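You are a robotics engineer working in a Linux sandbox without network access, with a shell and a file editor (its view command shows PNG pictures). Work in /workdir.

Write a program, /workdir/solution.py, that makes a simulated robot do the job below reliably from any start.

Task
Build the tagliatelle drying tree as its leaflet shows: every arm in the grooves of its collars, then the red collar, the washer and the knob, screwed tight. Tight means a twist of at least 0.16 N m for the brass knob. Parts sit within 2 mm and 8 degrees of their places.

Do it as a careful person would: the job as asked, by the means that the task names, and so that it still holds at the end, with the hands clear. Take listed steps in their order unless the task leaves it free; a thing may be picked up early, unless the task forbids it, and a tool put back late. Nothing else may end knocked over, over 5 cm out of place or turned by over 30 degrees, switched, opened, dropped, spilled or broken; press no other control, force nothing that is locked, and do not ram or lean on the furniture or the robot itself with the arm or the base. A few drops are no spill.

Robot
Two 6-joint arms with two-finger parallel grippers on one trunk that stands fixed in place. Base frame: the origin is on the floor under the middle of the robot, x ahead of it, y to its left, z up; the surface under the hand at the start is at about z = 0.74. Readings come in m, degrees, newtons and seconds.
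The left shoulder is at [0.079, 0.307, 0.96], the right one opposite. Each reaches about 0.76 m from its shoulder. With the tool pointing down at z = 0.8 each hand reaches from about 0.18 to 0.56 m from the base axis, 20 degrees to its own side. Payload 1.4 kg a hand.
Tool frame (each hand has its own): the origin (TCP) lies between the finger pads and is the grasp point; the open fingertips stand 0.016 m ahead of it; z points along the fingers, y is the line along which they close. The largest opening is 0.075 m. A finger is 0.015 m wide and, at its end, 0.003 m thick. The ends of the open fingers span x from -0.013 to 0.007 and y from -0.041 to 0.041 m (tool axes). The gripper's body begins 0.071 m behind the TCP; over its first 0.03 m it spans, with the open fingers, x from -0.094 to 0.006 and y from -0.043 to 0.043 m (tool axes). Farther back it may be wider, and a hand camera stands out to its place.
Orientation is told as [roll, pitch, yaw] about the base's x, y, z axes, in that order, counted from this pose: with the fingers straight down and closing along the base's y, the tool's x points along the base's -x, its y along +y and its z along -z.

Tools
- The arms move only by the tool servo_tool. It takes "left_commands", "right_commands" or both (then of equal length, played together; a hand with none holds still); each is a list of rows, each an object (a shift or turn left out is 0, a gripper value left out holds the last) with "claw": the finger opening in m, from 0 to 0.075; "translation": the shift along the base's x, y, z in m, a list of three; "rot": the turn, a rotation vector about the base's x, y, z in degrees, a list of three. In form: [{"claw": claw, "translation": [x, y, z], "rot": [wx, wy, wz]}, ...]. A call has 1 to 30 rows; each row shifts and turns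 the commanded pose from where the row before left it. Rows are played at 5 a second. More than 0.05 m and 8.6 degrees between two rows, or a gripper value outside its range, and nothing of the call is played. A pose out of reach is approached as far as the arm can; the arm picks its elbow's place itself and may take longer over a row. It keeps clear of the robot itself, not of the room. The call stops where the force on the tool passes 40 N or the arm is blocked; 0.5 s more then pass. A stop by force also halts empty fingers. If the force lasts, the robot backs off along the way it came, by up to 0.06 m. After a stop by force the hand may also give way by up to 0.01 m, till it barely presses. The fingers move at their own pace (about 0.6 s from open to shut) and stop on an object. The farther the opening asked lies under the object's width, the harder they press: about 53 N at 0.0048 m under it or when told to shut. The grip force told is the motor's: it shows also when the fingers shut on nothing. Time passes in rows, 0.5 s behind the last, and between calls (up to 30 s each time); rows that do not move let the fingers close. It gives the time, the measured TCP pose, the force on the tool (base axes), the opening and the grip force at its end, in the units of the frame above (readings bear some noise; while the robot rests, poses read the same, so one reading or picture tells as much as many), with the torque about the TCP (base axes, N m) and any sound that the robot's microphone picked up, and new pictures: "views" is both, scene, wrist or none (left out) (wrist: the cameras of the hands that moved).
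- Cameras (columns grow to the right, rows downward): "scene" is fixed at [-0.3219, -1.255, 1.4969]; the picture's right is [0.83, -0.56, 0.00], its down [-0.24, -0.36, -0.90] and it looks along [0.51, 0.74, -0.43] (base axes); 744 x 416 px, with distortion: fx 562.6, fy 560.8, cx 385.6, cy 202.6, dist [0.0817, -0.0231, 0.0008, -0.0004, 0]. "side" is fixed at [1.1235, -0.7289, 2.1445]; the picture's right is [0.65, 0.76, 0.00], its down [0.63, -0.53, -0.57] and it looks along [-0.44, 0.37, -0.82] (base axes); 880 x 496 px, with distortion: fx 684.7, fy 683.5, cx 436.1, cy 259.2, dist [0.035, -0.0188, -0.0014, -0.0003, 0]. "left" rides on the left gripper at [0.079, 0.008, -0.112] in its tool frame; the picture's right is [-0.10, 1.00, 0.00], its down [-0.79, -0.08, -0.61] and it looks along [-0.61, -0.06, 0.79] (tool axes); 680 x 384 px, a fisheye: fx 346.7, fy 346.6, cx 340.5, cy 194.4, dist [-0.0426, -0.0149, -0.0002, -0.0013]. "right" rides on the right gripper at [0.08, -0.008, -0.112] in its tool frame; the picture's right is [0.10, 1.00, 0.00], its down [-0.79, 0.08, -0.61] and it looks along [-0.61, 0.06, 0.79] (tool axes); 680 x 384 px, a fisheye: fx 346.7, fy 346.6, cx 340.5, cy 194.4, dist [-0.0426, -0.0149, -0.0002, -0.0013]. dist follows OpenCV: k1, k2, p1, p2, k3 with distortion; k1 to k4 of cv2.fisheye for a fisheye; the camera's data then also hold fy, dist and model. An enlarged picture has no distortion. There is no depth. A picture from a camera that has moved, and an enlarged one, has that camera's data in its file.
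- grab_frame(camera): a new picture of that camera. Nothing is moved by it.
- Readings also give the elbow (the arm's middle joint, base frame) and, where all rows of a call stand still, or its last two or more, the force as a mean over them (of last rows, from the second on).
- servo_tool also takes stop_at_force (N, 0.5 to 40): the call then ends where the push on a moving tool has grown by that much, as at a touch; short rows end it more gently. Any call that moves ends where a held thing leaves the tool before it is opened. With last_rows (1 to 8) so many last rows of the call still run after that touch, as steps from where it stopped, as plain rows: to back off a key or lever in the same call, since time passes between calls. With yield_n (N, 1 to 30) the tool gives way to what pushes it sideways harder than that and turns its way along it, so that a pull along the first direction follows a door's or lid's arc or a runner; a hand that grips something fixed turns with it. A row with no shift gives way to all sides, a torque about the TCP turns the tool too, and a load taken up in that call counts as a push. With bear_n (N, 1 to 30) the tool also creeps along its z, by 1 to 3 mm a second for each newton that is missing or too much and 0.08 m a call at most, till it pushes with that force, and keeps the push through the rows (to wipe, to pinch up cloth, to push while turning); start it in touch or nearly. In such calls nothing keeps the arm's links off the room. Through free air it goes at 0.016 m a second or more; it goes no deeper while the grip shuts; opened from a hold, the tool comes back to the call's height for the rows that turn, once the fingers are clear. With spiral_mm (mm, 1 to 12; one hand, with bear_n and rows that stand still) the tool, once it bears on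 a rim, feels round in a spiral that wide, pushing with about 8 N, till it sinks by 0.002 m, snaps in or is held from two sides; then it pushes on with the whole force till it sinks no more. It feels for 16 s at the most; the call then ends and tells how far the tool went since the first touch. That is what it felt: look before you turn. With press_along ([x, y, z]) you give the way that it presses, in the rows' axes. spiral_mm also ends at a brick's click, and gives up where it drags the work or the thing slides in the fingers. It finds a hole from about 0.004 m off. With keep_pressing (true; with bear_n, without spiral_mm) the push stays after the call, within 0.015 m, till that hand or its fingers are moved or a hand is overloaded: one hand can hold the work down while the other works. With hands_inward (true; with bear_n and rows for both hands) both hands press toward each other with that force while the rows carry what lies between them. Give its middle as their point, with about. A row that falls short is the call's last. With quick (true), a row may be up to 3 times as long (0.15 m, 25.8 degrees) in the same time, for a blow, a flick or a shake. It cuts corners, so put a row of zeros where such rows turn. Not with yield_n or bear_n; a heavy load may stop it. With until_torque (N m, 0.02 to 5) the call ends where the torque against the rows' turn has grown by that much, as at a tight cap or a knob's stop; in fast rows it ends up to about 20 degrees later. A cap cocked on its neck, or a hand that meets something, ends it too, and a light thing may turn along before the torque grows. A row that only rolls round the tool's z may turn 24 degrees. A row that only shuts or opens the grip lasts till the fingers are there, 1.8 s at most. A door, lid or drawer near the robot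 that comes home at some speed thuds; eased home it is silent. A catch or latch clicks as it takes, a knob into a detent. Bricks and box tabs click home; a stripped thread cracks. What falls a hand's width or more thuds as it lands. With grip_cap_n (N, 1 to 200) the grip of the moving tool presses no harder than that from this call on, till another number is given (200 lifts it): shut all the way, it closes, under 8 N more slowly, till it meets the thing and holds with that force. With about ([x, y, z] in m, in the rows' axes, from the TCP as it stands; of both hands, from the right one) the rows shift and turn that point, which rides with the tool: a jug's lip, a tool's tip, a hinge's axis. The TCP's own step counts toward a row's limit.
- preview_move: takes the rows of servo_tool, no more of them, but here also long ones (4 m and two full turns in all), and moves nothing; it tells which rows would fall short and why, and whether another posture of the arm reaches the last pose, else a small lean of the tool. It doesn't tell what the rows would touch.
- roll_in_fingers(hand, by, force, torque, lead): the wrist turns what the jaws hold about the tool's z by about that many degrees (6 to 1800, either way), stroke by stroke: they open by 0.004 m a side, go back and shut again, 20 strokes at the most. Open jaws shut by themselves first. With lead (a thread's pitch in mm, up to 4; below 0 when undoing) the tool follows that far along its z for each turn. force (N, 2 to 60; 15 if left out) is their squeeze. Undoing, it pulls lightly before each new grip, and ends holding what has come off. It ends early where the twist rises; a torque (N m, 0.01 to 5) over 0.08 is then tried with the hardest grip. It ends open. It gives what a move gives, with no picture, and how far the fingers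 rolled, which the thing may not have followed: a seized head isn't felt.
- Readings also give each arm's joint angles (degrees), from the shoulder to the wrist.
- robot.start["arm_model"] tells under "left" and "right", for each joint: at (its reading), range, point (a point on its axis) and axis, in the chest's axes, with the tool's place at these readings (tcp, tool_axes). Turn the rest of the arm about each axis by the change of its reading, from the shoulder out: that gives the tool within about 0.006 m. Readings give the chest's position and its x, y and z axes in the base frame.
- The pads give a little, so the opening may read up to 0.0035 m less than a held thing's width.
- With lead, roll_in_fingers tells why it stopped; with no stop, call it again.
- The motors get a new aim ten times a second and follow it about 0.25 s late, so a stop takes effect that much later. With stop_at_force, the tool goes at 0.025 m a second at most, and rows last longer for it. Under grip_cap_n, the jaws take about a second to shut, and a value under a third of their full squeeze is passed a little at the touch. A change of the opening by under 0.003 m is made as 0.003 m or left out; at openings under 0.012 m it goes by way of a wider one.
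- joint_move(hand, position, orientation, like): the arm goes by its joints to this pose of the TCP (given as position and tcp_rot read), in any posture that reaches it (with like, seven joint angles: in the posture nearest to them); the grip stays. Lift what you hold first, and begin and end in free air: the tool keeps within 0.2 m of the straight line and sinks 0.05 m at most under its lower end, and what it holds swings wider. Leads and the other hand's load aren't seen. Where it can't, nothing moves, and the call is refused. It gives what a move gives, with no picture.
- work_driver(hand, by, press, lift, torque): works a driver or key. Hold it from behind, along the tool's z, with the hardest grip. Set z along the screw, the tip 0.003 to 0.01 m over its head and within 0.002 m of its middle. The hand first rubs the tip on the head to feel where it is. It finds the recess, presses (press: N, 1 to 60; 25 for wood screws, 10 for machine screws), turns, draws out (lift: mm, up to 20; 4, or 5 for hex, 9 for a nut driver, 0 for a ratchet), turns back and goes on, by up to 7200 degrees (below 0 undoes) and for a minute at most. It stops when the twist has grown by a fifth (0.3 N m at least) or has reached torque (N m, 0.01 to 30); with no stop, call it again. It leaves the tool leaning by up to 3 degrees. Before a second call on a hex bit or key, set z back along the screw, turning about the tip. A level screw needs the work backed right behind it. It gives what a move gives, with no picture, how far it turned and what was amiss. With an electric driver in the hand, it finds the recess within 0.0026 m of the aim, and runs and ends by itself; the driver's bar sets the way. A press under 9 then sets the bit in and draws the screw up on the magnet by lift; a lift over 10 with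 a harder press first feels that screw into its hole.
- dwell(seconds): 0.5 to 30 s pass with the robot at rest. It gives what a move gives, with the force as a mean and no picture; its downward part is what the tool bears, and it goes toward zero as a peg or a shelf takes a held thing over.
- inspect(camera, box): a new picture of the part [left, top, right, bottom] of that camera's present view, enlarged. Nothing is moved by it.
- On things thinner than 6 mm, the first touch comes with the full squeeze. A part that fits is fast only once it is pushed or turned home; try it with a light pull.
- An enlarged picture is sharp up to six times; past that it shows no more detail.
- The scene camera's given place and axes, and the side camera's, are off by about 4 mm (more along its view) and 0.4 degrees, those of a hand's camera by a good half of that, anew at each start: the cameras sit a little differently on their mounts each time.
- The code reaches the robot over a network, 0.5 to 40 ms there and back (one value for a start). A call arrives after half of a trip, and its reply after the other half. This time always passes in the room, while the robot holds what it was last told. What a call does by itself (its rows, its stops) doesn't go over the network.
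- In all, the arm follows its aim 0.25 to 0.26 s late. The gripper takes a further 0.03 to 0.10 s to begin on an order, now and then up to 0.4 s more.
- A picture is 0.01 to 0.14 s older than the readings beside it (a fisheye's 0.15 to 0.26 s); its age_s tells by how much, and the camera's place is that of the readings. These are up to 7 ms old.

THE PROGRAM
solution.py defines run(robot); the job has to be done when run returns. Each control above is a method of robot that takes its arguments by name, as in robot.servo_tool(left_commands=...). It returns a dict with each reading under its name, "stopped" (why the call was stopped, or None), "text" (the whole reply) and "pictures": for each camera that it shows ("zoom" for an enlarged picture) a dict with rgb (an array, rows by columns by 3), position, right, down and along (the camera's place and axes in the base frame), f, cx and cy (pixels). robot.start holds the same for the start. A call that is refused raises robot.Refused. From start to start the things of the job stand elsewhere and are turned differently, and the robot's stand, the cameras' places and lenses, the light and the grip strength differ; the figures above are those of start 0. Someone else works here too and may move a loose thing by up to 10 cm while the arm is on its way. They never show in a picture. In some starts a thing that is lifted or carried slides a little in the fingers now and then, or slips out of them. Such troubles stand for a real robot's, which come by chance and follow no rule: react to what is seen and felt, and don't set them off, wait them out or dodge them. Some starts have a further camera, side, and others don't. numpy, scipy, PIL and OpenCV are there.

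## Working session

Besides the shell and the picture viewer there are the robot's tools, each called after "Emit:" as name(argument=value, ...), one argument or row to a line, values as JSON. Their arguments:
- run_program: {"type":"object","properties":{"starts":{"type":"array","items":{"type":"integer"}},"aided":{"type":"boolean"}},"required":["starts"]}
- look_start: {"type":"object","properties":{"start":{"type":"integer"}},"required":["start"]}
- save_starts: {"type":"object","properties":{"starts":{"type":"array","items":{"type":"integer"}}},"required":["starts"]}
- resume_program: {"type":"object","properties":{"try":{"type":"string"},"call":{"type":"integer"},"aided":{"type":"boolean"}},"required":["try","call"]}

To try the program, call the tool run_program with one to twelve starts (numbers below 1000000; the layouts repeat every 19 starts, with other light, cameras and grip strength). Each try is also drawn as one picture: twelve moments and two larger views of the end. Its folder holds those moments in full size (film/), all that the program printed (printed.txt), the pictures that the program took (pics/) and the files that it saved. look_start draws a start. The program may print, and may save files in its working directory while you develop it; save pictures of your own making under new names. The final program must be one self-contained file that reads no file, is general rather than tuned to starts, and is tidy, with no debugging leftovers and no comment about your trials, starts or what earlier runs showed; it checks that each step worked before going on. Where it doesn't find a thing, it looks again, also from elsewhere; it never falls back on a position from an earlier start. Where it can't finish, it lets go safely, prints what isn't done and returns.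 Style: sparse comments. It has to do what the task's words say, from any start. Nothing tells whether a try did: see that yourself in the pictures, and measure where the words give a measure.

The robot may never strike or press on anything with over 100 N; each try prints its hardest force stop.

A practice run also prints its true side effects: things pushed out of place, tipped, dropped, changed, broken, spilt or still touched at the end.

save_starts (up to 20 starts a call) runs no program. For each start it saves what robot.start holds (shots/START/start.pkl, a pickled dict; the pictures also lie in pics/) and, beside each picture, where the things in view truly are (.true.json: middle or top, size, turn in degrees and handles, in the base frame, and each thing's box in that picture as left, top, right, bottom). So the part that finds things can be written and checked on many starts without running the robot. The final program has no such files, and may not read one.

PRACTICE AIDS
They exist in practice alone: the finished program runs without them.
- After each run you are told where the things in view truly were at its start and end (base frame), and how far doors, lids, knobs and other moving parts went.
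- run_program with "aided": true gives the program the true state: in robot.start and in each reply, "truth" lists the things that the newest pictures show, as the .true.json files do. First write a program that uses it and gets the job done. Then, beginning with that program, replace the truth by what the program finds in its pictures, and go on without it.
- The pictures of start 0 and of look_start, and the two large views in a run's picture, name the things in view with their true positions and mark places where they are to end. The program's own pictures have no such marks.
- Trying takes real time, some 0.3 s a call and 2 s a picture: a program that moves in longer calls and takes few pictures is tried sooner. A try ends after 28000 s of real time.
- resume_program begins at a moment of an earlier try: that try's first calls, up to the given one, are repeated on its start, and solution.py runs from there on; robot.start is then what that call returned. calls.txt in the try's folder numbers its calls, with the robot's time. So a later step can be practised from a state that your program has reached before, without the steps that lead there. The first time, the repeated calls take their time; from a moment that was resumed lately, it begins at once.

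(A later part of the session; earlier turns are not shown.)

```bash
cd /workdir; cat src/30_arm.py src/40_find.py
```

```text
# ---------------------------------------------------------------- arms

JOINTS = [0, 1, 3, 4, 5, 6]
STILL = {"translation": [0, 0, 0]}
DEAD_BAND = np.array([0.3, 0.9, 0.75, 0.75, 0.6, 0.5]) * DEG
BACKLASH = np.array([0.11, 0.04, 0.02, 0.02, 0.11, 0.08]) * DEG
# The elbow stays short of straight and of folded.
LOWEST, HIGHEST = np.radians([[-140, -26, 24, -180, 0, -180], [140, 180, 166, 180, 180, 180]])
SPARE_LOW, SPARE_HIGH = np.radians([[2, 4, 10, 2, 2, 2], [2, 2, 4, 2, 2, 2]])
# What the readings miss: base shift, base tilt, joint offsets, sag per N m, gripper shift and turn.
ERROR_MEAN = np.r_[np.zeros(5), np.zeros(6), np.array([0, 0.03, 0, 0.35, 0.6, 0]) * DEG, np.zeros(6)]
ERROR_SPREAD = np.r_[[15 * MM] * 3, [1 * DEG] * 2, np.array([0.5, 0.7, 0.5, 3, 3, 3]) * DEG,
                     np.array([0.01, 0.03, 0.06, 0.12, 0.25, 0.01]) * DEG, [0.8 * MM] * 3, [0.2 * DEG] * 3]


class Chain:
    """An arm's kinematics, as read by the motors and as calibrated."""

    def __init__(self, model, chest):
        self.home = np.radians(model["at"])[JOINTS]
        low, high = np.radians(model["range"])[JOINTS].T
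        self.low, self.high = np.maximum(low + 2 * DEG, LOWEST), np.minimum(high - 2 * DEG, HIGHEST)
        self.points = np.array(model["point"])[JOINTS] + chest
        self.axes = unit(np.array(model["axis"])[JOINTS])
        self.tool = pose(np.add(model["tcp"], chest), turn(turn_of(np.transpose(model["tool_axes"]))))
        self.error = ERROR_MEAN.copy()

    def links(self, q):
        R, t, axes, points = np.eye(3), np.zeros(3), [], []
        for axis, point, step in zip(self.axes, self.points, turn(self.axes * (q - self.home)[:, None])):
            axes.append(R @ axis)
            points.append(R @ point + t)
            R = R @ step
            t = points[-1] - R @ point
        return pose(t, R) @ self.tool, np.array(axes), np.array(points)

    def nominal(self, q):
        return self.links(q)[0]

    def jacobian(self, q):
        T, axes, points = self.links(q)
        return np.vstack([np.cross(axes, T[:3, 3] - points).T, axes.T])

    def weight_torques(self, q):
        T, axes, p = self.links(q)
        masses = np.array([0, 1.2, 1.0, 0.45, 0.4, 0.6])
        centres = np.vstack([(p[:4] + p[1:5]) / 2, p[5], apply(T, [-0.044, 0, -0.08])])
        moment = np.cumsum((masses[:, None] * centres)[::-1], 0)[::-1] - np.cumsum(masses[::-1])[::-1, None] * p
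        return (axes * np.cross(moment, -9.81 * UP)).sum(1)

    def true(self, q, error=None):
        e = self.error if error is None else error
        T = shifted(self.nominal(q + e[5:11] + e[11:17] * self.weight_torques(q)), -self.points[0])
        return pose(self.points[0] + e[:3], turn([e[3], e[4], 0])) @ T @ pose(e[17:20], turn(e[20:23]))

    def headroom(self, T):
        """The camera's distance from the plate that carries the arm, and from the arm's foot."""
        x, _, z = apply(T, [0.08, 0, -0.112]) - self.points[0]
        return x - 0.125 + max(z, 0)

    def solve(self, T, q=None):
        """Joint angles that truly give T, or None."""
        if self.headroom(T) < 10 * MM:
            return None
        if q is None:
            q = np.array([bearing(T[:3, 3] - self.points[0]) * self.axes[0, 2], 0.6, 1.6, 0.3, 1.57, 0])
        scale = np.array([1, 1, 1, 0.2, 0.2, 0.2])
        for _ in range(25):
            miss = gap(T, self.true(q)) * scale
            if length(miss) < 0.02 * MM:
                return q
            J = self.jacobian(q) * scale[:, None]
            step = np.linalg.solve(J.T @ J + 2e-5 * np.eye(6), J.T @ miss)
            q = np.clip(q + step * min(1, 0.4 / np.abs(step).max()), self.low, self.high)
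        return None


class Hand:
    """One arm with its gripper and camera. Its commands make up for the joints' friction."""

    def __init__(self, robot, side):
        self.robot, self.side = robot, side
        self.chain = Chain(robot.start["arm_model"][side], np.array(robot.start["chest position"]))
        self.shoulder = self.chain.points[0]
        self.read(robot.start)
        self.lens = robot.start["pictures"][side]
        axes = np.transpose([self.lens[name] for name in ("right", "down", "along")])
        self.mount = inverse(self.reading) @ pose(self.lens["position"], turn(turn_of(axes)))
        self.aim, self.goal = self.reading, self.q
        self.way = np.zeros(6)
        self.bias, self.band = np.zeros(6), DEAD_BAND.copy()
        self.adrift = False
        self.load = self.other = None

    def read(self, reply):
        value = lambda name: np.array(reply[f"{self.side}_{name}"], float)
        axes = Rotation.from_euler("xyz", value("tcp_rot"), degrees=True).as_matrix() @ tool_axes(0, 0)
        self.reading = pose(value("position"), axes)
        self.opening, self.torque = float(value("opening")), value("moment")[2]
        self.force = value("force")  # dev
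        q = np.radians(value("joint angles"))[JOINTS]
        weight = np.array([8, 8, 8, 0.8, 0.8, 0.8])
        J = self.chain.jacobian(q) * weight[:, None]
        self.q = q + np.linalg.solve(J.T @ J + np.eye(6), J.T @ (weight * gap(self.reading, self.chain.nominal(q))))

    @property
    def joints(self):
        return self.q - BACKLASH * self.way

    @property
    def tool(self):
        return self.chain.true(self.joints)

    def holds(self, kind):
        return -3.8 * MM < self.opening - kind.width < 1.3 * MM

    def radial(self, place):
        return bearing(place - self.shoulder)

    def reaches(self, T):
        chain = self.chain
        q = None if chain.headroom(T) < 18 * MM else chain.solve(T)
        return q is not None and all(q > chain.low + SPARE_LOW) and all(q < chain.high - SPARE_HIGH)

    def play(self, rows, **options):
        for k in range(0, len(rows), 30):
            reply = self.robot.servo_tool(**{self.side + "_commands": rows[k:k + 30]}, **options)
            self.read(reply)
            self.other.read(reply)
            if reply["stopped"] or "out of reach" in reply["text"]:
                self.aim, self.goal, self.bias = self.reading, self.q, np.zeros(6)
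                self.adrift = True
                raise Setback(f"the {self.side} hand fell short: {reply['stopped'] or 'out of reach'}")
        return reply

    def rows_to(self, aim):
        step, self.aim = gap(aim, self.aim), aim
        count = int(max(length(step[:3]) / 0.048, length(step[3:]) / (8.3 * DEG))) + 1
        return [{"translation": (step[:3] / count).tolist(), "rot": np.degrees(step[3:] / count).tolist()}
                for _ in range(count)]

    def follow(self, path, rest=0, claw=None, free=True, **options):
        """Plays joint targets, one a row. A joint with next to no way to go is left inside its dead band."""
        path = np.array(path)
        anchor, rows = self.joints, []
        driven = np.abs(path - anchor).max(0) > 0.1 * DEG
        for q in path:
            away = driven & (np.abs(q - anchor) > 0.1 * DEG)
            self.way, anchor = np.where(away, np.sign(q - anchor), self.way), np.where(away, q, anchor)
            self.goal = np.where(driven, q + BACKLASH * self.way, self.q)
            rows += self.rows_to(self.chain.nominal(self.goal + self.bias + self.band * self.way * driven))
        if claw is not None:
            rows[0]["claw"] = float(claw)
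        reply = self.play(rows + [STILL] * rest, **options)
        if free and rest:
            short = np.clip(self.goal - self.q, -DEAD_BAND, DEAD_BAND) * driven
            self.bias += 0.15 * short
            self.band = np.clip(self.band + 0.15 * short * self.way, 0.5 * DEAD_BAND, 2 * DEAD_BAND)
        return reply

    def path(self, poses):
        path, q = [], self.joints
        for T in poses:
            q = self.chain.solve(T, q)
            if q is None:
                raise Setback(f"the {self.side} hand cannot reach {T[:3, 3].round(3)}")
            path.append(q)
        return path

    def move(self, *targets, speed=0.18, **options):
        """Goes in straight lines through the targets, easing out of the first row and into the last."""
        poses, T = [], self.tool
        for target in targets:
            step = gap(target, T)
            count = int(max(length(step[:3]), 0.3 * length(step[3:])) / (0.2 * speed)) + 1
            poses += [nudged(T, step * k / count) for k in range(1, count + 1)]
            T = target
        path = self.path(poses)
        if length(step[:3]) / count > 0.008:
            path.insert(-1, 0.75 * path[-1] + 0.25 * (path[-2] if len(path) > 1 else self.joints))
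        return self.follow(path, **options)

    def clearance(self, T, obstacles, opening, q=None, load=None):
        """The distance of gripper, camera, forearm and load from obstacle points and the table."""
        local = apply(inverse(T), obstacles)
        near = local[length(local) < 0.25]
        stalk = apply(T, np.linspace(self.mount[:3, 3], [0, 0, -0.125], 5))
        balls = [(stalk[0], 16 * MM)] + [(p, 9 * MM) for p in stalk[1:]]
        if q is not None:
            joints = self.chain.links(q)[2]
            balls += [(p, 45 * MM) for p in [*joints[4:], *np.linspace(joints[3], joints[2], 6)[:4]]]
        room = [min(length(obstacles - p).min(), p[2] - TABLE) - radius for p, radius in balls]
        room.append(self.chain.headroom(T))
        if len(near):
            room.append(gripper_shape(round(opening, 3)).distance(near - UP * 1.5 * MM))
            if load:
                room.append(load[0].shape.distance(apply(inverse(load[1]), near)))
        if load:
            room.append(apply(T @ load[1], load[0].cloud)[:, 2].min() - TABLE)
        return min(room)

    def standpoint(self, place, heading, lean, obstacles):
        """The pose nearest to a place, back along the heading, that is in reach and has room."""
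        poses = (pose(place - flat(heading) * back, tool_axes(heading, lean)) for back in np.arange(0, 0.2, 0.01))
        return next((T for T in poses if self.reaches(T) and self.clearance(T, obstacles, 0.075) > 15 * MM), None)

    def route(self, target, obstacles, opening):
        """Joint targets from here to a pose, by way of backed-off poses where something is in between."""
        ends = [self.joints, self.path([target])[0]]
        room = lambda q: self.clearance(self.chain.true(q), obstacles, opening, q, self.load)
        need = min(25 * MM, 0.8 * min(map(room, ends)) - 0.5 * MM)
        backed = [[], []]
        for nodes, q in zip(backed, ends):
            T = self.chain.true(q)
            for back, up, out in [(0, 0, 0), (0, 0.04, 0), (0.04, 0.05, 0), (0, 0.12, 0), (0.08, 0.12, 0.04),
                                  (0.14, 0.03, 0), (0.12, 0.05, 0.12), (0.15, 0.2, 0.1), (0.24, 0.05, 0.08)]:
                shift = UP * up - flat(self.radial(T[:3, 3])) * back + [0, np.sign(self.shoulder[1]) * out, 0]
                nodes.append(self.chain.solve(shifted(T, shift), q))
        ways = [[ends[0], a, b, ends[1]] for a, b in product(*backed) if a is not None and b is not None]
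        span = lambda a, b: length((b - a) * [0.5, 0.5, 0.35, 0.25, 0.25, 0.15])
        rooms = {}

        def leg(a, b):
            key = a.tobytes() + b.tobytes()
            if key not in rooms:
                rooms[key] = min(room(q) - need - min(0.3 * span(q, ends[0]), 0.3 * span(q, ends[1]), 25 * MM - need)
                                 for q in np.linspace(a, b, int(span(a, b) / 0.015) + 2))
            return rooms[key]

        ways.sort(key=lambda way: sum(map(span, way, way[1:])))
        best = next((way for way in ways if all(leg(a, b) >= 0 for a, b in zip(way, way[1:]))), None)
        best = best or max(ways, key=lambda way: min(map(leg, way, way[1:])))
        return [q for a, b in zip(best, best[1:]) if span(a, b) > 0.1 * MM
                for q in np.linspace(a, b, int(span(a, b) / 0.04) + 3)[1:]]

    def travel(self, target, obstacles, claw=None):
        path = self.route(target, obstacles, max(self.opening, claw or 0)) or [self.joints]
        path.insert(-1, 0.75 * path[-1] + 0.25 * path[-2 if len(path) > 1 else 0])
        return self.follow(path, rest=2, claw=claw)

    def settle(self, target, shift=0.6 * MM, angle=0.6 * DEG, tries=5):
        goal = self.path([target])
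        for _ in range(tries):
            miss = gap(target, self.tool)
            if length(miss[:3] * [1, 1, 0.5]) < shift and length(miss[3:]) < angle:
                return True
            self.follow(goal, rest=2)
        return False

    def offset(self, point, place):
        """The joint steps of shoulder and wrist that would bring a point of the tool to a place."""
        now, T = apply(self.tool, point), self.tool
        J = (lever(now - T[:3, 3]) @ self.chain.jacobian(self.joints))[:3]
        step = np.zeros(6)
        step[[1, 3, 4]] = np.linalg.solve(J[:, [1, 3, 4]], place - now)
        return step

    def nudge(self, step, moving):
        """Small joint steps. Joints stick, so each is shaken into place with a fading swing."""
        goal, rows = self.q + step * moving, []
        for swing in (2.8, -2.4, 2.1, -1.85, 1.6, -1.4, 1.2, -1.0, 0):
            rows += self.rows_to(self.chain.nominal(goal + self.bias + swing * DEAD_BAND * moving)) + [STILL]
        self.way = self.way * ~moving
        self.play(rows)
        self.bias += np.where(moving, 0.4, 1) * np.clip(goal - self.q, -2 * DEG, 2 * DEG)

    def regain_aim(self):
        """After a stop the commanded pose is only roughly known; a shaken arm comes to rest on it."""
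        if self.adrift:
            self.nudge(np.zeros(6), np.ones(6, bool))
            self.aim, self.bias, self.adrift = self.reading, np.zeros(6), False

    def lower_shoulder(self, angle):
        self.follow([self.joints + [0, angle * k / 6, 0, 0, 0, 0] for k in range(1, 7)], rest=2, free=False)

    def relax(self):
        self.follow([self.joints], rest=1, free=False)

    def fingers(self, opening, force=None):
        cap = {} if force is None else {"grip_cap_n": force}
        return self.play([{"claw": float(opening)}], **cap)

    def look(self, points=None):
        """An enlarged picture around the points, or a wide one of what lies ahead of the fingers."""
        camera, box = self.tool @ self.mount, [140, 0, 540, 60]
        if points is not None:
            p = apply(inverse(camera), points)
            angle = np.arctan2(length(p[:, :2]), p[:, 2])
            radius = self.lens["f"] * angle * np.polyval([*self.lens["dist"][::-1], 1], angle ** 2)
            at = unit(p[:, :2]) * radius[:, None] + [self.lens["cx"], self.lens["cy"]]
            low = np.clip(at.min(0), [60, 0], [540, 300])
            box = np.r_[low, np.clip(at.max(0), low + 60, [620, 384])].astype(int).tolist()
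        picture = self.robot.inspect(camera=self.side, box=box)["pictures"]["zoom"]
        view = View(picture["rgb"], picture["f"], [picture["cx"], picture["cy"]], camera)
        view.joints = self.joints
        view.opening = self.opening  # dev
        view.blockers = [(gripper_shape(self.opening), self.tool)]
        return view
# ---------------------------------------------------------------- finding

def ramp(x, low, high):
    return np.clip((x - low) / (high - low), 0, 1).astype(np.float32)


def ring(radius, z, start=0.0, end=2 * np.pi, count=12):
    return np.c_[circle(radius, start, end, count), np.full(count, z)]


def table_grid(step):
    x, y = np.meshgrid(np.arange(0.2, 0.85, step), np.arange(-0.7, 0.7, step), indexing="ij")
    return np.dstack([x, y, np.full_like(x, TABLE)])


def coverage(view, image, grid, offsets):
    """For each grid point, the picture's mean value at the offsets from it."""
    total = np.zeros(grid.shape[:2], np.float32)
    for offset in offsets:
        at = view.pixels(grid + offset)
        total += view.sample(image, at) * view.inside(at)
    return total / len(offsets)


def spot_foot(view):
    """The best place for a white disc that carries a wooden post, and its score."""
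    light, red, yellow = view.colours()
    white = ramp(light, 0.0, 0.25) * ramp(np.hypot(red, yellow), 0.25, 0.12)
    wood = ramp(red, 0.03, 0.12) * ramp(yellow, 0.12, 0.25)
    grid = table_grid(5 * MM)
    top = np.vstack([ring(r * MM, 26 * MM) for r in (45, 60, 75)])
    post = np.outer(np.linspace(25, 110, 8), UP * MM)
    score = (coverage(view, white, grid, top) * coverage(view, wood, grid, post)
             * (1 - coverage(view, white, grid, ring(105 * MM, 0, np.pi / 2, 1.5 * np.pi))))
    best = np.unravel_index(score.argmax(), score.shape)
    return grid[best], score[best]


def jitter(view, place, shift=0.3, angle=0.06):
    """Covariance of a seen pose that comes from the unsteadiness of the camera's own pose."""
    L = lever(place - view.eye)
    return L @ spread(shift, angle, angle) @ L.T


def softened(info, cov):
    return info @ np.linalg.inv(np.eye(6) + cov @ info)


class Calibration:
    """Estimates an arm's errors together with the foot's place from sightings of the foot."""

    def __init__(self, hand, place):
        self.hand, self.sightings = hand, []
        self.middle = hand.chain.solve(pose(hand.shoulder * [0, 0.5, 0] + [0.42, 0, 0.88], tool_axes(0, 25 * DEG)))
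        self.prior = np.r_[ERROR_MEAN, place[:2]]
        self.state = self.prior.copy()
        self.weight = np.diag(np.r_[ERROR_SPREAD, 0.1, 0.1] ** -2.0)
        self.cov = np.linalg.inv(self.weight)

    @property
    def foot(self):
        return pose([*self.state[-2:], TABLE])

    def expected(self, view, state):
        camera = self.hand.chain.true(view.joints, state) @ self.hand.mount
        return view.camera @ inverse(camera) @ pose([*state[-2:], TABLE])

    def slopes(self, function):
        T = function(self.state)
        return T, np.transpose([gap(function(self.state + 1e-5 * e), T) / 1e-5 for e in np.eye(len(self.state))])

    def predict(self, view):
        T, J = self.slopes(lambda state: self.expected(view, state))
        cov = 2 * J @ self.cov @ J.T + jitter(view, T[:3, 3], 1.5, 0.25)
        cov[5], cov[:, 5], cov[5, 5] = 0, 0, 1e-8
        return T, cov

    def add(self, view, seen):
        far = length(seen.T[:3, 3] - view.eye) * 400 / view.focal
        ray = unit(seen.T[:3, 3] - view.eye)
        noise = jitter(view, seen.T[:3, 3]) + spread(0.2, 0.08, 1000) + along(ray, 0.015 * far ** 2)
        self.sightings.append((view, seen.T, softened(seen.info, noise)))
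        self.solve()
        while self.misfit().max() > 40 and len(self.sightings) > 2:
            del self.sightings[self.misfit().argmax()]
            self.solve()

    def solve(self):
        chain = self.hand.chain
        terms = [(lambda state, view=view: self.expected(view, state), T, info) for view, T, info in self.sightings]
        terms.append((lambda state: chain.true(self.middle, state), chain.nominal(self.middle),
                      np.diag([(5 * MM) ** -2] * 3 + [0] * 3)))
        for _ in range(3):
            H, g = self.weight.copy(), self.weight @ (self.prior - self.state)
            for function, T, info in terms:
                guess, J = self.slopes(function)
                H += J.T @ info @ J
                g += J.T @ info @ gap(T, guess)
            self.cov = np.linalg.inv(H)
            self.state += self.cov @ g
        chain.error = self.state[:-2].copy()

    def misfit(self):
        misses = [(gap(T, self.expected(view, self.state)), info) for view, T, info in self.sightings]
        return np.array([miss @ info @ miss for miss, info in misses])


def find_foot(view):
    """The foot in a picture whose camera may be some degrees off, or None."""
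    place, score = spot_foot(view)
    if score < 0.3:
        return None
    seen = fit_widely(view, PLAIN_FOOT, pose(place), spread(5, 3.5, 0.01) + along(place + UP * 0.03 - view.eye, 0.07))
    return seen if seen.support > 0.5 else None
```

```bash
cd /workdir; cat src/45_spot.py src/50_tree.py src/60_job.py
```

```text
class Thing:
    def __init__(self, kind, T, merit):
        self.kind, self.T, self.merit = kind, T, merit

    @property
    def place(self):
        return self.T[:3, 3]

    def covers(self, place, margin=0.0):
        local = apply(inverse(self.T), [*place[:2], self.place[2] + self.kind.height / 2])
        return all(np.abs(local[:2]) < np.array([self.kind.long, self.kind.width]) / 2 + margin)


class Layout:
    """A wide picture laid flat on the table, in which the loose things are looked for."""

    def __init__(self, view, others):
        self.view, self.others, self.step = view, others, 2.5 * MM
        colours = np.dstack(view.colours())
        table = colours[(colours[..., 1] < -0.06) & (colours[..., 0] > -1)]
        self.tints = colours - (np.median(table, 0) if len(table) > 3000 else np.float32([-0.4, -0.16, 0.14]))
        self.grid = table_grid(self.step) + UP * 15 * MM
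        coarse = self.grid[::4, ::4]
        known = view.clear(coarse.reshape(-1, 3), others).reshape(coarse.shape[:2]).astype(np.uint8)
        self.known = cv2.resize(cv2.erode(known, np.ones((2, 2))), self.grid.shape[1::-1]) > 0

    def match(self, kind):
        tint = self.view.sample(self.tints, self.view.pixels(self.grid))
        return ramp(np.min([length(tint - np.clip(tint, *np.transpose(box))) for box in kind.tints], 0), 0.06, 0)

    def patches(self, kind):
        """How well a patch of the kind's colour and outline stands out at each place, and at which turn."""
        match, round_part = self.match(kind), kind.long == kind.width
        within, outside = np.where(self.known, match, np.float32(0.45)), match * self.known
        span = int((np.hypot(kind.long, kind.width) / 2 + 0.02) / self.step)
        cells = np.moveaxis(np.mgrid[-span:span + 1, -span:span + 1], 0, -1) * self.step
        corner = kind.width / 2 if round_part else 6 * MM
        yaws, scores = np.arange(0, 1 if round_part else 180, 4) * DEG, []
        mean = lambda image, mask: cv2.filter2D(image, -1, (mask / mask.sum()).astype(np.float32), borderType=cv2.BORDER_CONSTANT)
        for yaw in yaws:
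            beyond = np.abs(cells @ turn(UP * yaw)[:2, :2]) - [kind.long / 2 - corner, kind.width / 2 - corner]
            depth = length(np.maximum(beyond, 0)) - corner
            rim = (depth > 7 * MM) & (depth < 15 * MM)
            scores.append(mean(within, depth < -2 * MM) * (1 - mean(outside, rim)))
        return np.max(scores, 0) * self.known, yaws[np.argmax(scores, 0)]

    def rings(self, kind):
        """The same for a flat ring that may be as white as the tray; it is told by its edges."""
        step = self.step / 2
        light = self.view.sample(self.tints[..., 0], self.view.pixels(table_grid(step) + UP * 15 * MM))
        dx, dy = np.gradient(cv2.GaussianBlur(light, (0, 0), 0.7))
        span = int(kind.width / step)
        x, y = np.mgrid[-span:span + 1, -span:span + 1] * step
        band = np.exp(-0.5 * ((np.hypot(x, y) - kind.width / 2) / MM) ** 2)
        band = band / band.sum() / (x * x + y * y + 1e-12)
        steep = dx * dx + dy * dy + 0.02 ** 2
        score = sum(cv2.filter2D(image / steep, -1, (band * kernel).astype(np.float32))
                    for image, kernel in ((dx * dx - dy * dy, x * x - y * y), (2 * dx * dy, 2 * x * y)))
        score = cv2.dilate(score, np.ones((2, 2)))[::2, ::2] * cv2.blur(self.match(kind), (7, 7)) * self.known
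        return 1.5 * score, np.zeros_like(score)

    def find(self, kind, floor):
        """The things of a kind that the picture shows. floor gives the height of what lies under a place."""
        view, found = self.view, []
        score, yaws = self.rings(kind) if kind is WASHER else self.patches(kind)
        tops = np.argwhere((score >= cv2.dilate(score, np.ones((13, 13)))) & (score > 0.5))
        for cell in sorted(map(tuple, tops), key=lambda cell: -score[cell])[:2 * STEPS.count(kind) + 1]:
            place = self.grid[cell]
            if any(thing.covers(place, 8 * MM) for thing in found):
                continue
            ray = (place - view.eye) / (view.eye - place)[2]
            levels = floor(place) * (kind is not TRAY) + np.array({ARM: [0, 17], WASHER: [0, 9]}.get(kind, [0])) * MM
            guess = upright(place - UP * kind.height / 2, yaws[cell])
            guess = shifted(guess, ray * (guess[2, 3] - TABLE - levels.mean()))
            cov = spread(4, 5 if kind is KNOB else 0.7, 2.5, 1) + along(ray, 3 * MM + np.ptp(levels) / 2)
            seen = fit_widely(view, kind.shape, guess, cov, self.others, good=0.6, tries=3)
            if kind in (COLLAR, RED) and seen.support > 0.45:
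                seen = fit_part(view, kind, seen.T, spread(1.5, 0.7, 3), self.others)
            if seen.support > 0.55:
                drop = min(seen.T[2, 3] - TABLE - levels, key=lambda drop: abs(drop + 2 * MM))
                T = shifted(seen.T, ray * drop * (abs(drop) < 10 * MM))
                found.append(Thing(kind, T, seen.support * min(score[cell], 0.9)))
        return found
# ---------------------------------------------------------------- the tree

class Tree:
    """The foot and the parts seated on it; newest is the pose of one on the rod that is not yet checked."""

    def __init__(self, place):
        self.place, self.yaw, self.yaws, self.newest = place, None, [], None
        TREE.append(self)  # dev

    @property
    def level(self):
        return len(self.yaws)

    @property
    def tip(self):
        return self.place + UP * ROD_TIP

    @staticmethod
    def height(level):
        return FIRST_SEAT + sum(kind.rise for kind in STEPS[:level])

    @property
    def seat(self):
        return self.place + UP * self.height(self.level)

    def parts(self, foot=None):
        foot = pose(self.place) if foot is None else foot
        return [(kind, foot @ upright(UP * self.height(level), yaw))
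                for level, (kind, yaw) in enumerate(zip(STEPS, self.yaws))]

    def wanted(self):
        """The turn at which the next part drops into its groove, leaning toward the leaflet's angle."""
        if not self.yaws:
            return self.yaw
        groove = self.yaws[-1] + TWIST * (STEPS[self.level] is ARM)
        return groove + np.clip(wrap(self.yaw + TWIST * (self.level // 2) - groove), -1.2 * DEG, 1.2 * DEG)

    def shapes(self, foot=None):
        foot = pose(self.place) if foot is None else foot
        return [(PLAIN_FOOT, foot)] + [(kind.shape, T) for kind, T in self.parts(foot)]

    def cloud(self):
        clouds = [FOOT_CLOUD + self.place] + [apply(T, kind.cloud) for kind, T in self.parts()]
        if self.newest is not None:
            clouds.append(apply(self.newest, STEPS[self.level].cloud))
        return np.vstack(clouds)

    def accept(self):
        self.yaws.append(yaw_of(self.newest))
        self.newest = None

    def sight(self, view, others=(), shift=1.5, place=None):
        """Fits the trunk; the arms only count as things in the way."""
        foot = pose(self.place if place is None else place)
        trunk = Shape().join(PLAIN_FOOT, np.eye(4))
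        for kind, T in self.parts(np.eye(4)):
            if kind is not ARM:
                trunk.join(kind.shape, T)
        arms = [(ARM.shape, T) for kind, T in self.parts(foot) if kind is ARM]
        cov = jitter(view, foot[:3, 3], shift, 0.15) + spread(shift / 2, 0.02, 0.01, 0.2)
        cov[5], cov[:, 5], cov[5, 5] = 0, 0, 1e-8
        return fit(view, trunk, foot, cov, [*arms, *others])

    def sight_tip(self, view, others):
        """The place of the rod's tip, and whether the tree shows. The rod's own edges have the last word."""
        trunk = self.sight(view, others)
        foot = trunk.T if trunk.support > 0.35 else pose(self.place)
        guess = foot @ pose(UP * ROD_TIP)
        rod = fit(view, ROD, guess, spread(0.7, 0.1, 0.01, 0.4), [*others, *self.shapes(foot)[1:]])
        say(f'  rod {trunk.support:.2f} {rod.support:.2f}', (guess[:3, 3] - self.tip) * 1e3, gap(rod.T, guess)[:3] * 1e3)  # dev
        return (rod.T if rod.support > 0.4 else guess)[:3, 3], trunk.support > 0.35

    def follow_turn(self, view, foot):
        """Takes up a turn of the whole tree, told by its arms."""
        crown = Shape()
        for kind, T in self.parts(np.eye(4)):
            crown.join(kind.shape, T)
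        cov = spread(1, 0.2, 1.5)
        still = fit(view, crown, foot, cov)
        seen = fit_any_yaw(view, crown, foot, cov, step=1.5 * DEG)
        angle = wrap(yaw_of((seen if seen.support > still.support + 0.05 else still).T))
        say(f'turn {still.support:.2f} {seen.support:.2f} {angle / DEG:.1f}')  # dev
        if abs(angle) > 1.5 * DEG:
            self.yaw, self.yaws = self.yaw + angle, [yaw + angle for yaw in self.yaws]
# ---------------------------------------------------------------- the job

# Where a hand looks the table over from: place (y to its own side), heading and lean.
LOOKOUTS = [((0.36, 0.35, 1.0), 0, 27), ((0.36, 0.36, 1.0), 0, 3), ((0.42, 0.46, 0.97), 10, 25),
            ((0.36, 0.22, 1.03), -25, 30), ((0.34, 0.2, 1.02), -25, 3), ((0.5, 0.3, 1.05), -30, 40)]


def around(place, radius, low, high):
    return place + np.vstack([ring(radius, low), ring(radius, high)])


def grip_pose(kind, place, heading, lean, back=0.0, up=0.0):
    return pose(apply(upright(place, heading), kind.grip + [-back, 0, up]), tool_axes(heading, lean))


def knob_grip(place, heading):
    return grip_pose(KNOB, place, heading, 52 * DEG, up=-2 * MM)


def tipping(T):
    """The tilt of a part as a motion about its origin; a slight one is taken for none."""
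    axes = turn(np.cross(UP, T[:3, 2]) * (tilt_of(T) > 5 * DEG))
    return pose(T[:3, 3], axes) @ pose(-T[:3, 3])


class Job:
    def __init__(self, robot):
        self.hands = self.left, self.right = Hand(robot, "left"), Hand(robot, "right")
        self.left.other, self.right.other = self.right, self.left
        self.tree = None
        self.things = []
        self.failed = []
        self.taken = None
        self.unsure = False

    def obstacles(self, without=None):
        return np.vstack([self.tree.cloud()] + [apply(t.T, t.kind.cloud) for t in self.things if t is not without])

    def floor(self, place):
        """The height over the table of what lies under a place."""
        if length((place - self.tree.place)[:2]) < FOOT_RADIUS:
            return 26 * MM
        return 5 * MM * any(thing.kind is TRAY and thing.covers(place, -4 * MM) for thing in self.things)

    def go_to_lookout(self, hand, lookout):
        place, heading, lean = lookout
        side = np.sign(hand.shoulder[1])
        target = hand.standpoint(np.multiply(place, [1, side, 1]), side * heading * DEG, lean * DEG, self.obstacles())
        if target is not None and length(gap(target, hand.tool)) > 0.04:
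            hand.travel(target, self.obstacles(), None if hand.load else 0.075)

    def park(self, hand):
        self.go_to_lookout(hand, LOOKOUTS[0])
        hand.regain_aim()

    def survey(self, hand):
        """Renews what is known of the loose things in the hand's view. Returns those seen."""
        view, others = hand.look(), self.tree.shapes()
        layout, seen = Layout(view, others), []
        for kind in [TRAY, *dict.fromkeys(STEPS[self.tree.level:])]:
            found = [thing for thing in layout.find(kind, self.floor)
                     if min(length((thing.place - h.shoulder)[:2]) for h in self.hands) < 0.71]
            gone = lambda old: (view.clear(apply(old.T, kind.cloud[::7]), others).mean() > 0.8
                                or any(thing.covers(old.place) for thing in found))
            self.things = [old for old in self.things if old.kind is not kind or not gone(old)] + found
            seen += found
        snap('survey', view, [(t.kind.shape, t.T) for t in seen])  # dev
        say('survey', ' '.join(f'{t.kind.name[0]}{t.merit:.2f}' for t in seen))  # dev
        return seen

    # ------------------------------------------------------------ getting ready

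    def calibrate(self, hand):
        side = np.sign(hand.shoulder[1])
        fingers = []

        def look():
            view = hand.look()
            (shape, tool), view.blockers = view.blockers[0], []
            seen = fit(view, shape, tool, spread(3, 0.25, 0.25))
            if seen.support > 0.45:
                fingers.append(gap(inverse(seen.T) @ view.camera, mount))
                hand.mount = nudged(mount, np.median(fingers, 0))
            view.camera, view.blockers = tool @ hand.mount, [(shape, tool)]
            return view

        mount = hand.mount
        for heading, lean in ((30, 27), (10, 35), (50, 20), (30, 45)):
            hand.move(pose([0.3, side * 0.17, 1.0], tool_axes(-side * heading * DEG, lean * DEG)), rest=3, claw=0.075)
            view = look()
            seen = find_foot(view)
            if seen:
                break
        else:
            raise Setback("the foot of the tree was not found")
        calibration = Calibration(hand, seen.T[:3, 3])
        calibration.add(view, seen)
        views = [view]
        for swing, back, height, lean in ((0, 150, 190, 20), (35, 110, 160, 35), (-35, 110, 160, 35), (0, 180, 110, 25),
                                          (-30, 70, 240, 35), (0, 50, 290, 40), (30, 70, 240, 35), (0, 80, 160, 50)):
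            place = calibration.foot[:3, 3]
            heading = hand.radial(place) + swing * DEG
            target = hand.standpoint(place + (UP * height - flat(heading) * back) * MM, heading, lean * DEG, FOOT_CLOUD + place)
            if target is None:
                continue
            hand.travel(target, FOOT_CLOUD + place)
            view = look()
            seen = fit_widely(view, PLAIN_FOOT, *calibration.predict(view))
            seen = seen if seen.support > 0.55 else find_foot(view)
            if seen:
                snap('cal', view, [(PLAIN_FOOT, seen.T)])  # dev
                calibration.add(view, seen)
                views.append(view)
        if len(calibration.sightings) < 5:
            raise Setback(f"the {hand.side} arm could not be calibrated on the foot")
        say('calibrated', hand.side, calibration.foot[:2, 3] * 1e3, calibration.misfit(), '\n   fingers', np.std(fingers, 0)[:3] * 1e3, np.median(fingers, 0)[:3] * 1e3, 'wrist', np.degrees(hand.chain.error[8:11]), 'tool', hand.chain.error[17:20] * 1e3)  # dev
        for view in views:
            view.move_to(hand.chain.true(view.joints), hand.mount)
        return calibration.foot[:3, 3], views

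    def better_place(self, views):
        """A free place for the foot at which both hands reach the rod's tip with room to turn."""
        grid, here = table_grid(5 * MM), self.tree.place
        free = length(grid - here) < FOOT_RADIUS + 8 * MM
        for view in views:
            _, red, _ = view.colours()
            at = view.pixels(grid)
            free |= (view.sample(red, at) < -0.09) & view.inside(at)
        free = cv2.medianBlur(free.astype(np.uint8), 5)
        room = cv2.distanceTransform(free, cv2.DIST_L2, 5) * 5 * MM
        cell = lambda points: tuple(np.moveaxis(np.rint((points - grid[0, 0]) / (5 * MM)).astype(int)[..., :2], -1, 0))
        passable = np.all([room[cell(here + (grid - here) * t)] > FOOT_RADIUS + 6 * MM * t for t in (0.3, 0.6, 1)], 0)
        beyond = sum(np.maximum(length((grid - hand.shoulder)[..., :2]) - reach, 0)
                     for hand, reach in ((self.right, 0.525), (self.left, 0.57)))
        cost = length(grid - here) + 5 * beyond + 2 * np.maximum(0.115 - room, 0)
        cost[~passable] = np.inf
        cost[cell(here)] = 5 * beyond[cell(here)] - 0.06
        cv2.imwrite('dbg/room.png', np.dstack([free * 255, passable * 255, room * 1500]).clip(0, 255).astype(np.uint8))  # dev
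        return grid[np.unravel_index(cost.argmin(), cost.shape)]

    def slide_foot(self, goal):
        hand, tree = self.right, self.tree
        radial = hand.radial(tree.place)
        heading = radial + np.clip(wrap(bearing(tree.place - goal) - radial), -20 * DEG, 20 * DEG)
        offset = UP * 50 * MM - flat(heading) * 6 * MM
        grip = pose(tree.place + offset, tool_axes(heading, 56 * DEG))
        hand.travel(backed_off(grip, 50 * MM, 25 * MM), self.obstacles(), 0.075)
        self.find_tree(hand)
        grip = pose(tree.place + offset, grip[:3, :3])
        hand.move(backed_off(grip, 0, 8 * MM), grip, speed=0.05, rest=2)
        hand.fingers(0, 200)
        end, aim, way = shifted(grip, goal - tree.place), grip, unit(goal - tree.place)
        for _ in range(10):
            miss = (end - hand.tool)[:3, 3] * [1, 1, 0]
            if miss @ way < 8 * MM or hand.opening < 0.02:
                break
            poses = [shifted(aim, miss * min(1, 0.035 / length(miss)) * share) for share in np.linspace(0, 1, 7)[1:]]
            hand.follow(hand.path(poses), rest=1, free=False)
            aim = poses[-1]
            say('drag', mmdeg(gap(hand.tool, end)), hand.force, hand.opening)  # dev
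        hand.relax()
        tree.place = tree.place + (hand.tool - grip)[:3, 3] * [1, 1, 0]
        hand.fingers(0.075)
        hand.move(backed_off(hand.tool, 0, 10 * MM), backed_off(hand.tool, 70 * MM, 50 * MM), speed=0.08, rest=2)
        self.find_tree(hand, 6)

    def find_tree(self, hand, shift=2):
        view = hand.look()
        seen = self.tree.sight(view, shift=shift)
        snap('tree', view, [(PLAIN_FOOT, seen.T)])  # dev
        say(f'tree {seen.support:.2f}', (seen.T[:3, 3] - self.tree.place) * 1e3, truth('foot'))  # dev
        if seen.support < 0.5:
            raise Setback("the tree is not where it was")
        self.tree.place = np.r_[seen.T[:2, 3], TABLE]

    def check_tree(self, hand):
        """Makes sure of the tree's place and turn, from afar; it may have been moved."""
        tree = self.tree
        for swing in (0, -25, 25):
            heading = hand.radial(tree.place) + swing * DEG
            target = hand.standpoint(tree.place + UP * 0.27 - flat(heading) * 0.22, heading, 25 * DEG, tree.cloud())
            if target is None:
                continue
            hand.travel(target, self.obstacles())
            view = hand.look()
            seen = max((tree.sight(view, shift=3), tree.sight(view, shift=6, place=spot_foot(view)[0])), key=lambda f: f.support)
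            snap('checktree', view, [(PLAIN_FOOT, seen.T)])  # dev
            say(f'check tree {seen.support:.2f}', (seen.T[:3, 3] - tree.place) * 1e3, truth('foot'))  # dev
            if seen.support > 0.55:
                break
        else:
            raise Setback("the tree was not found again")
        moved = length((seen.T[:3, 3] - tree.place)[:2]) > 5 * MM
        if moved:
            tree.place = np.r_[seen.T[:2, 3], TABLE]
        if tree.level:
            tree.follow_turn(view, seen.T)
        elif moved:
            tree.yaw = None
        return moved

    def find_groove(self, hand):
        tree, yaws = self.tree, []
        self.park(hand.other)
        for swing in (-25, 25, 0, -45, 45):
            heading = hand.radial(tree.place) + swing * DEG
            target = hand.standpoint(tree.seat + UP * 70 * MM - flat(heading) * 45 * MM, heading, 40 * DEG, tree.cloud())
            if target is None:
                continue
            hand.travel(target, self.obstacles())
            view = hand.look(around(tree.seat, 32 * MM, -25 * MM, 12 * MM))
            seen = fit_any_yaw(view, FOOT, tree.sight(view).T, jitter(view, tree.place, 0.5, 0.05) + spread(0.1, 0.02, 3))
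            snap('groove', view, [(FOOT, seen.T)])  # dev
            say(f'groove {seen.support:.2f}', wrap(yaw_of(seen.T)) / DEG, truth('foot'))  # dev
            yaw = yaw_of(seen.T)
            close = [wrap(other - yaw) for other in yaws if abs(wrap(other - yaw)) < 2 * DEG]
            if close:
                tree.yaw = yaw + np.mean(close + [0])
                return
            yaws.append(yaw)
        raise Setback("the groove of the foot could not be made out")

    def ready_right_hand(self):
        self.tree = None
        self.left.move(pose([0.3, 0.4, 0.99], tool_axes(0, 10 * DEG)))
        place, views = self.calibrate(self.right)
        self.tree = Tree(place)
        self.park(self.right)
        self.survey(self.right)
        goal = self.better_place(views)
        say('foot to', goal, 'from', place)  # dev
        if length(goal - place) > 10 * MM:
            self.slide_foot(goal)

    def ready_left_hand(self):
        self.park(self.right)
        place, _ = self.calibrate(self.left)
        say('left sees', (place - self.tree.place) * 1e3)  # dev
        if length(self.tree.place - place) > 40 * MM:
            raise Setback("the hands disagree on the tree's place")
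        self.left.chain.error[:3] += self.tree.place - place
        self.park(self.left)
        if self.check_tree(self.right):
            raise Setback("the tree has been moved")
```

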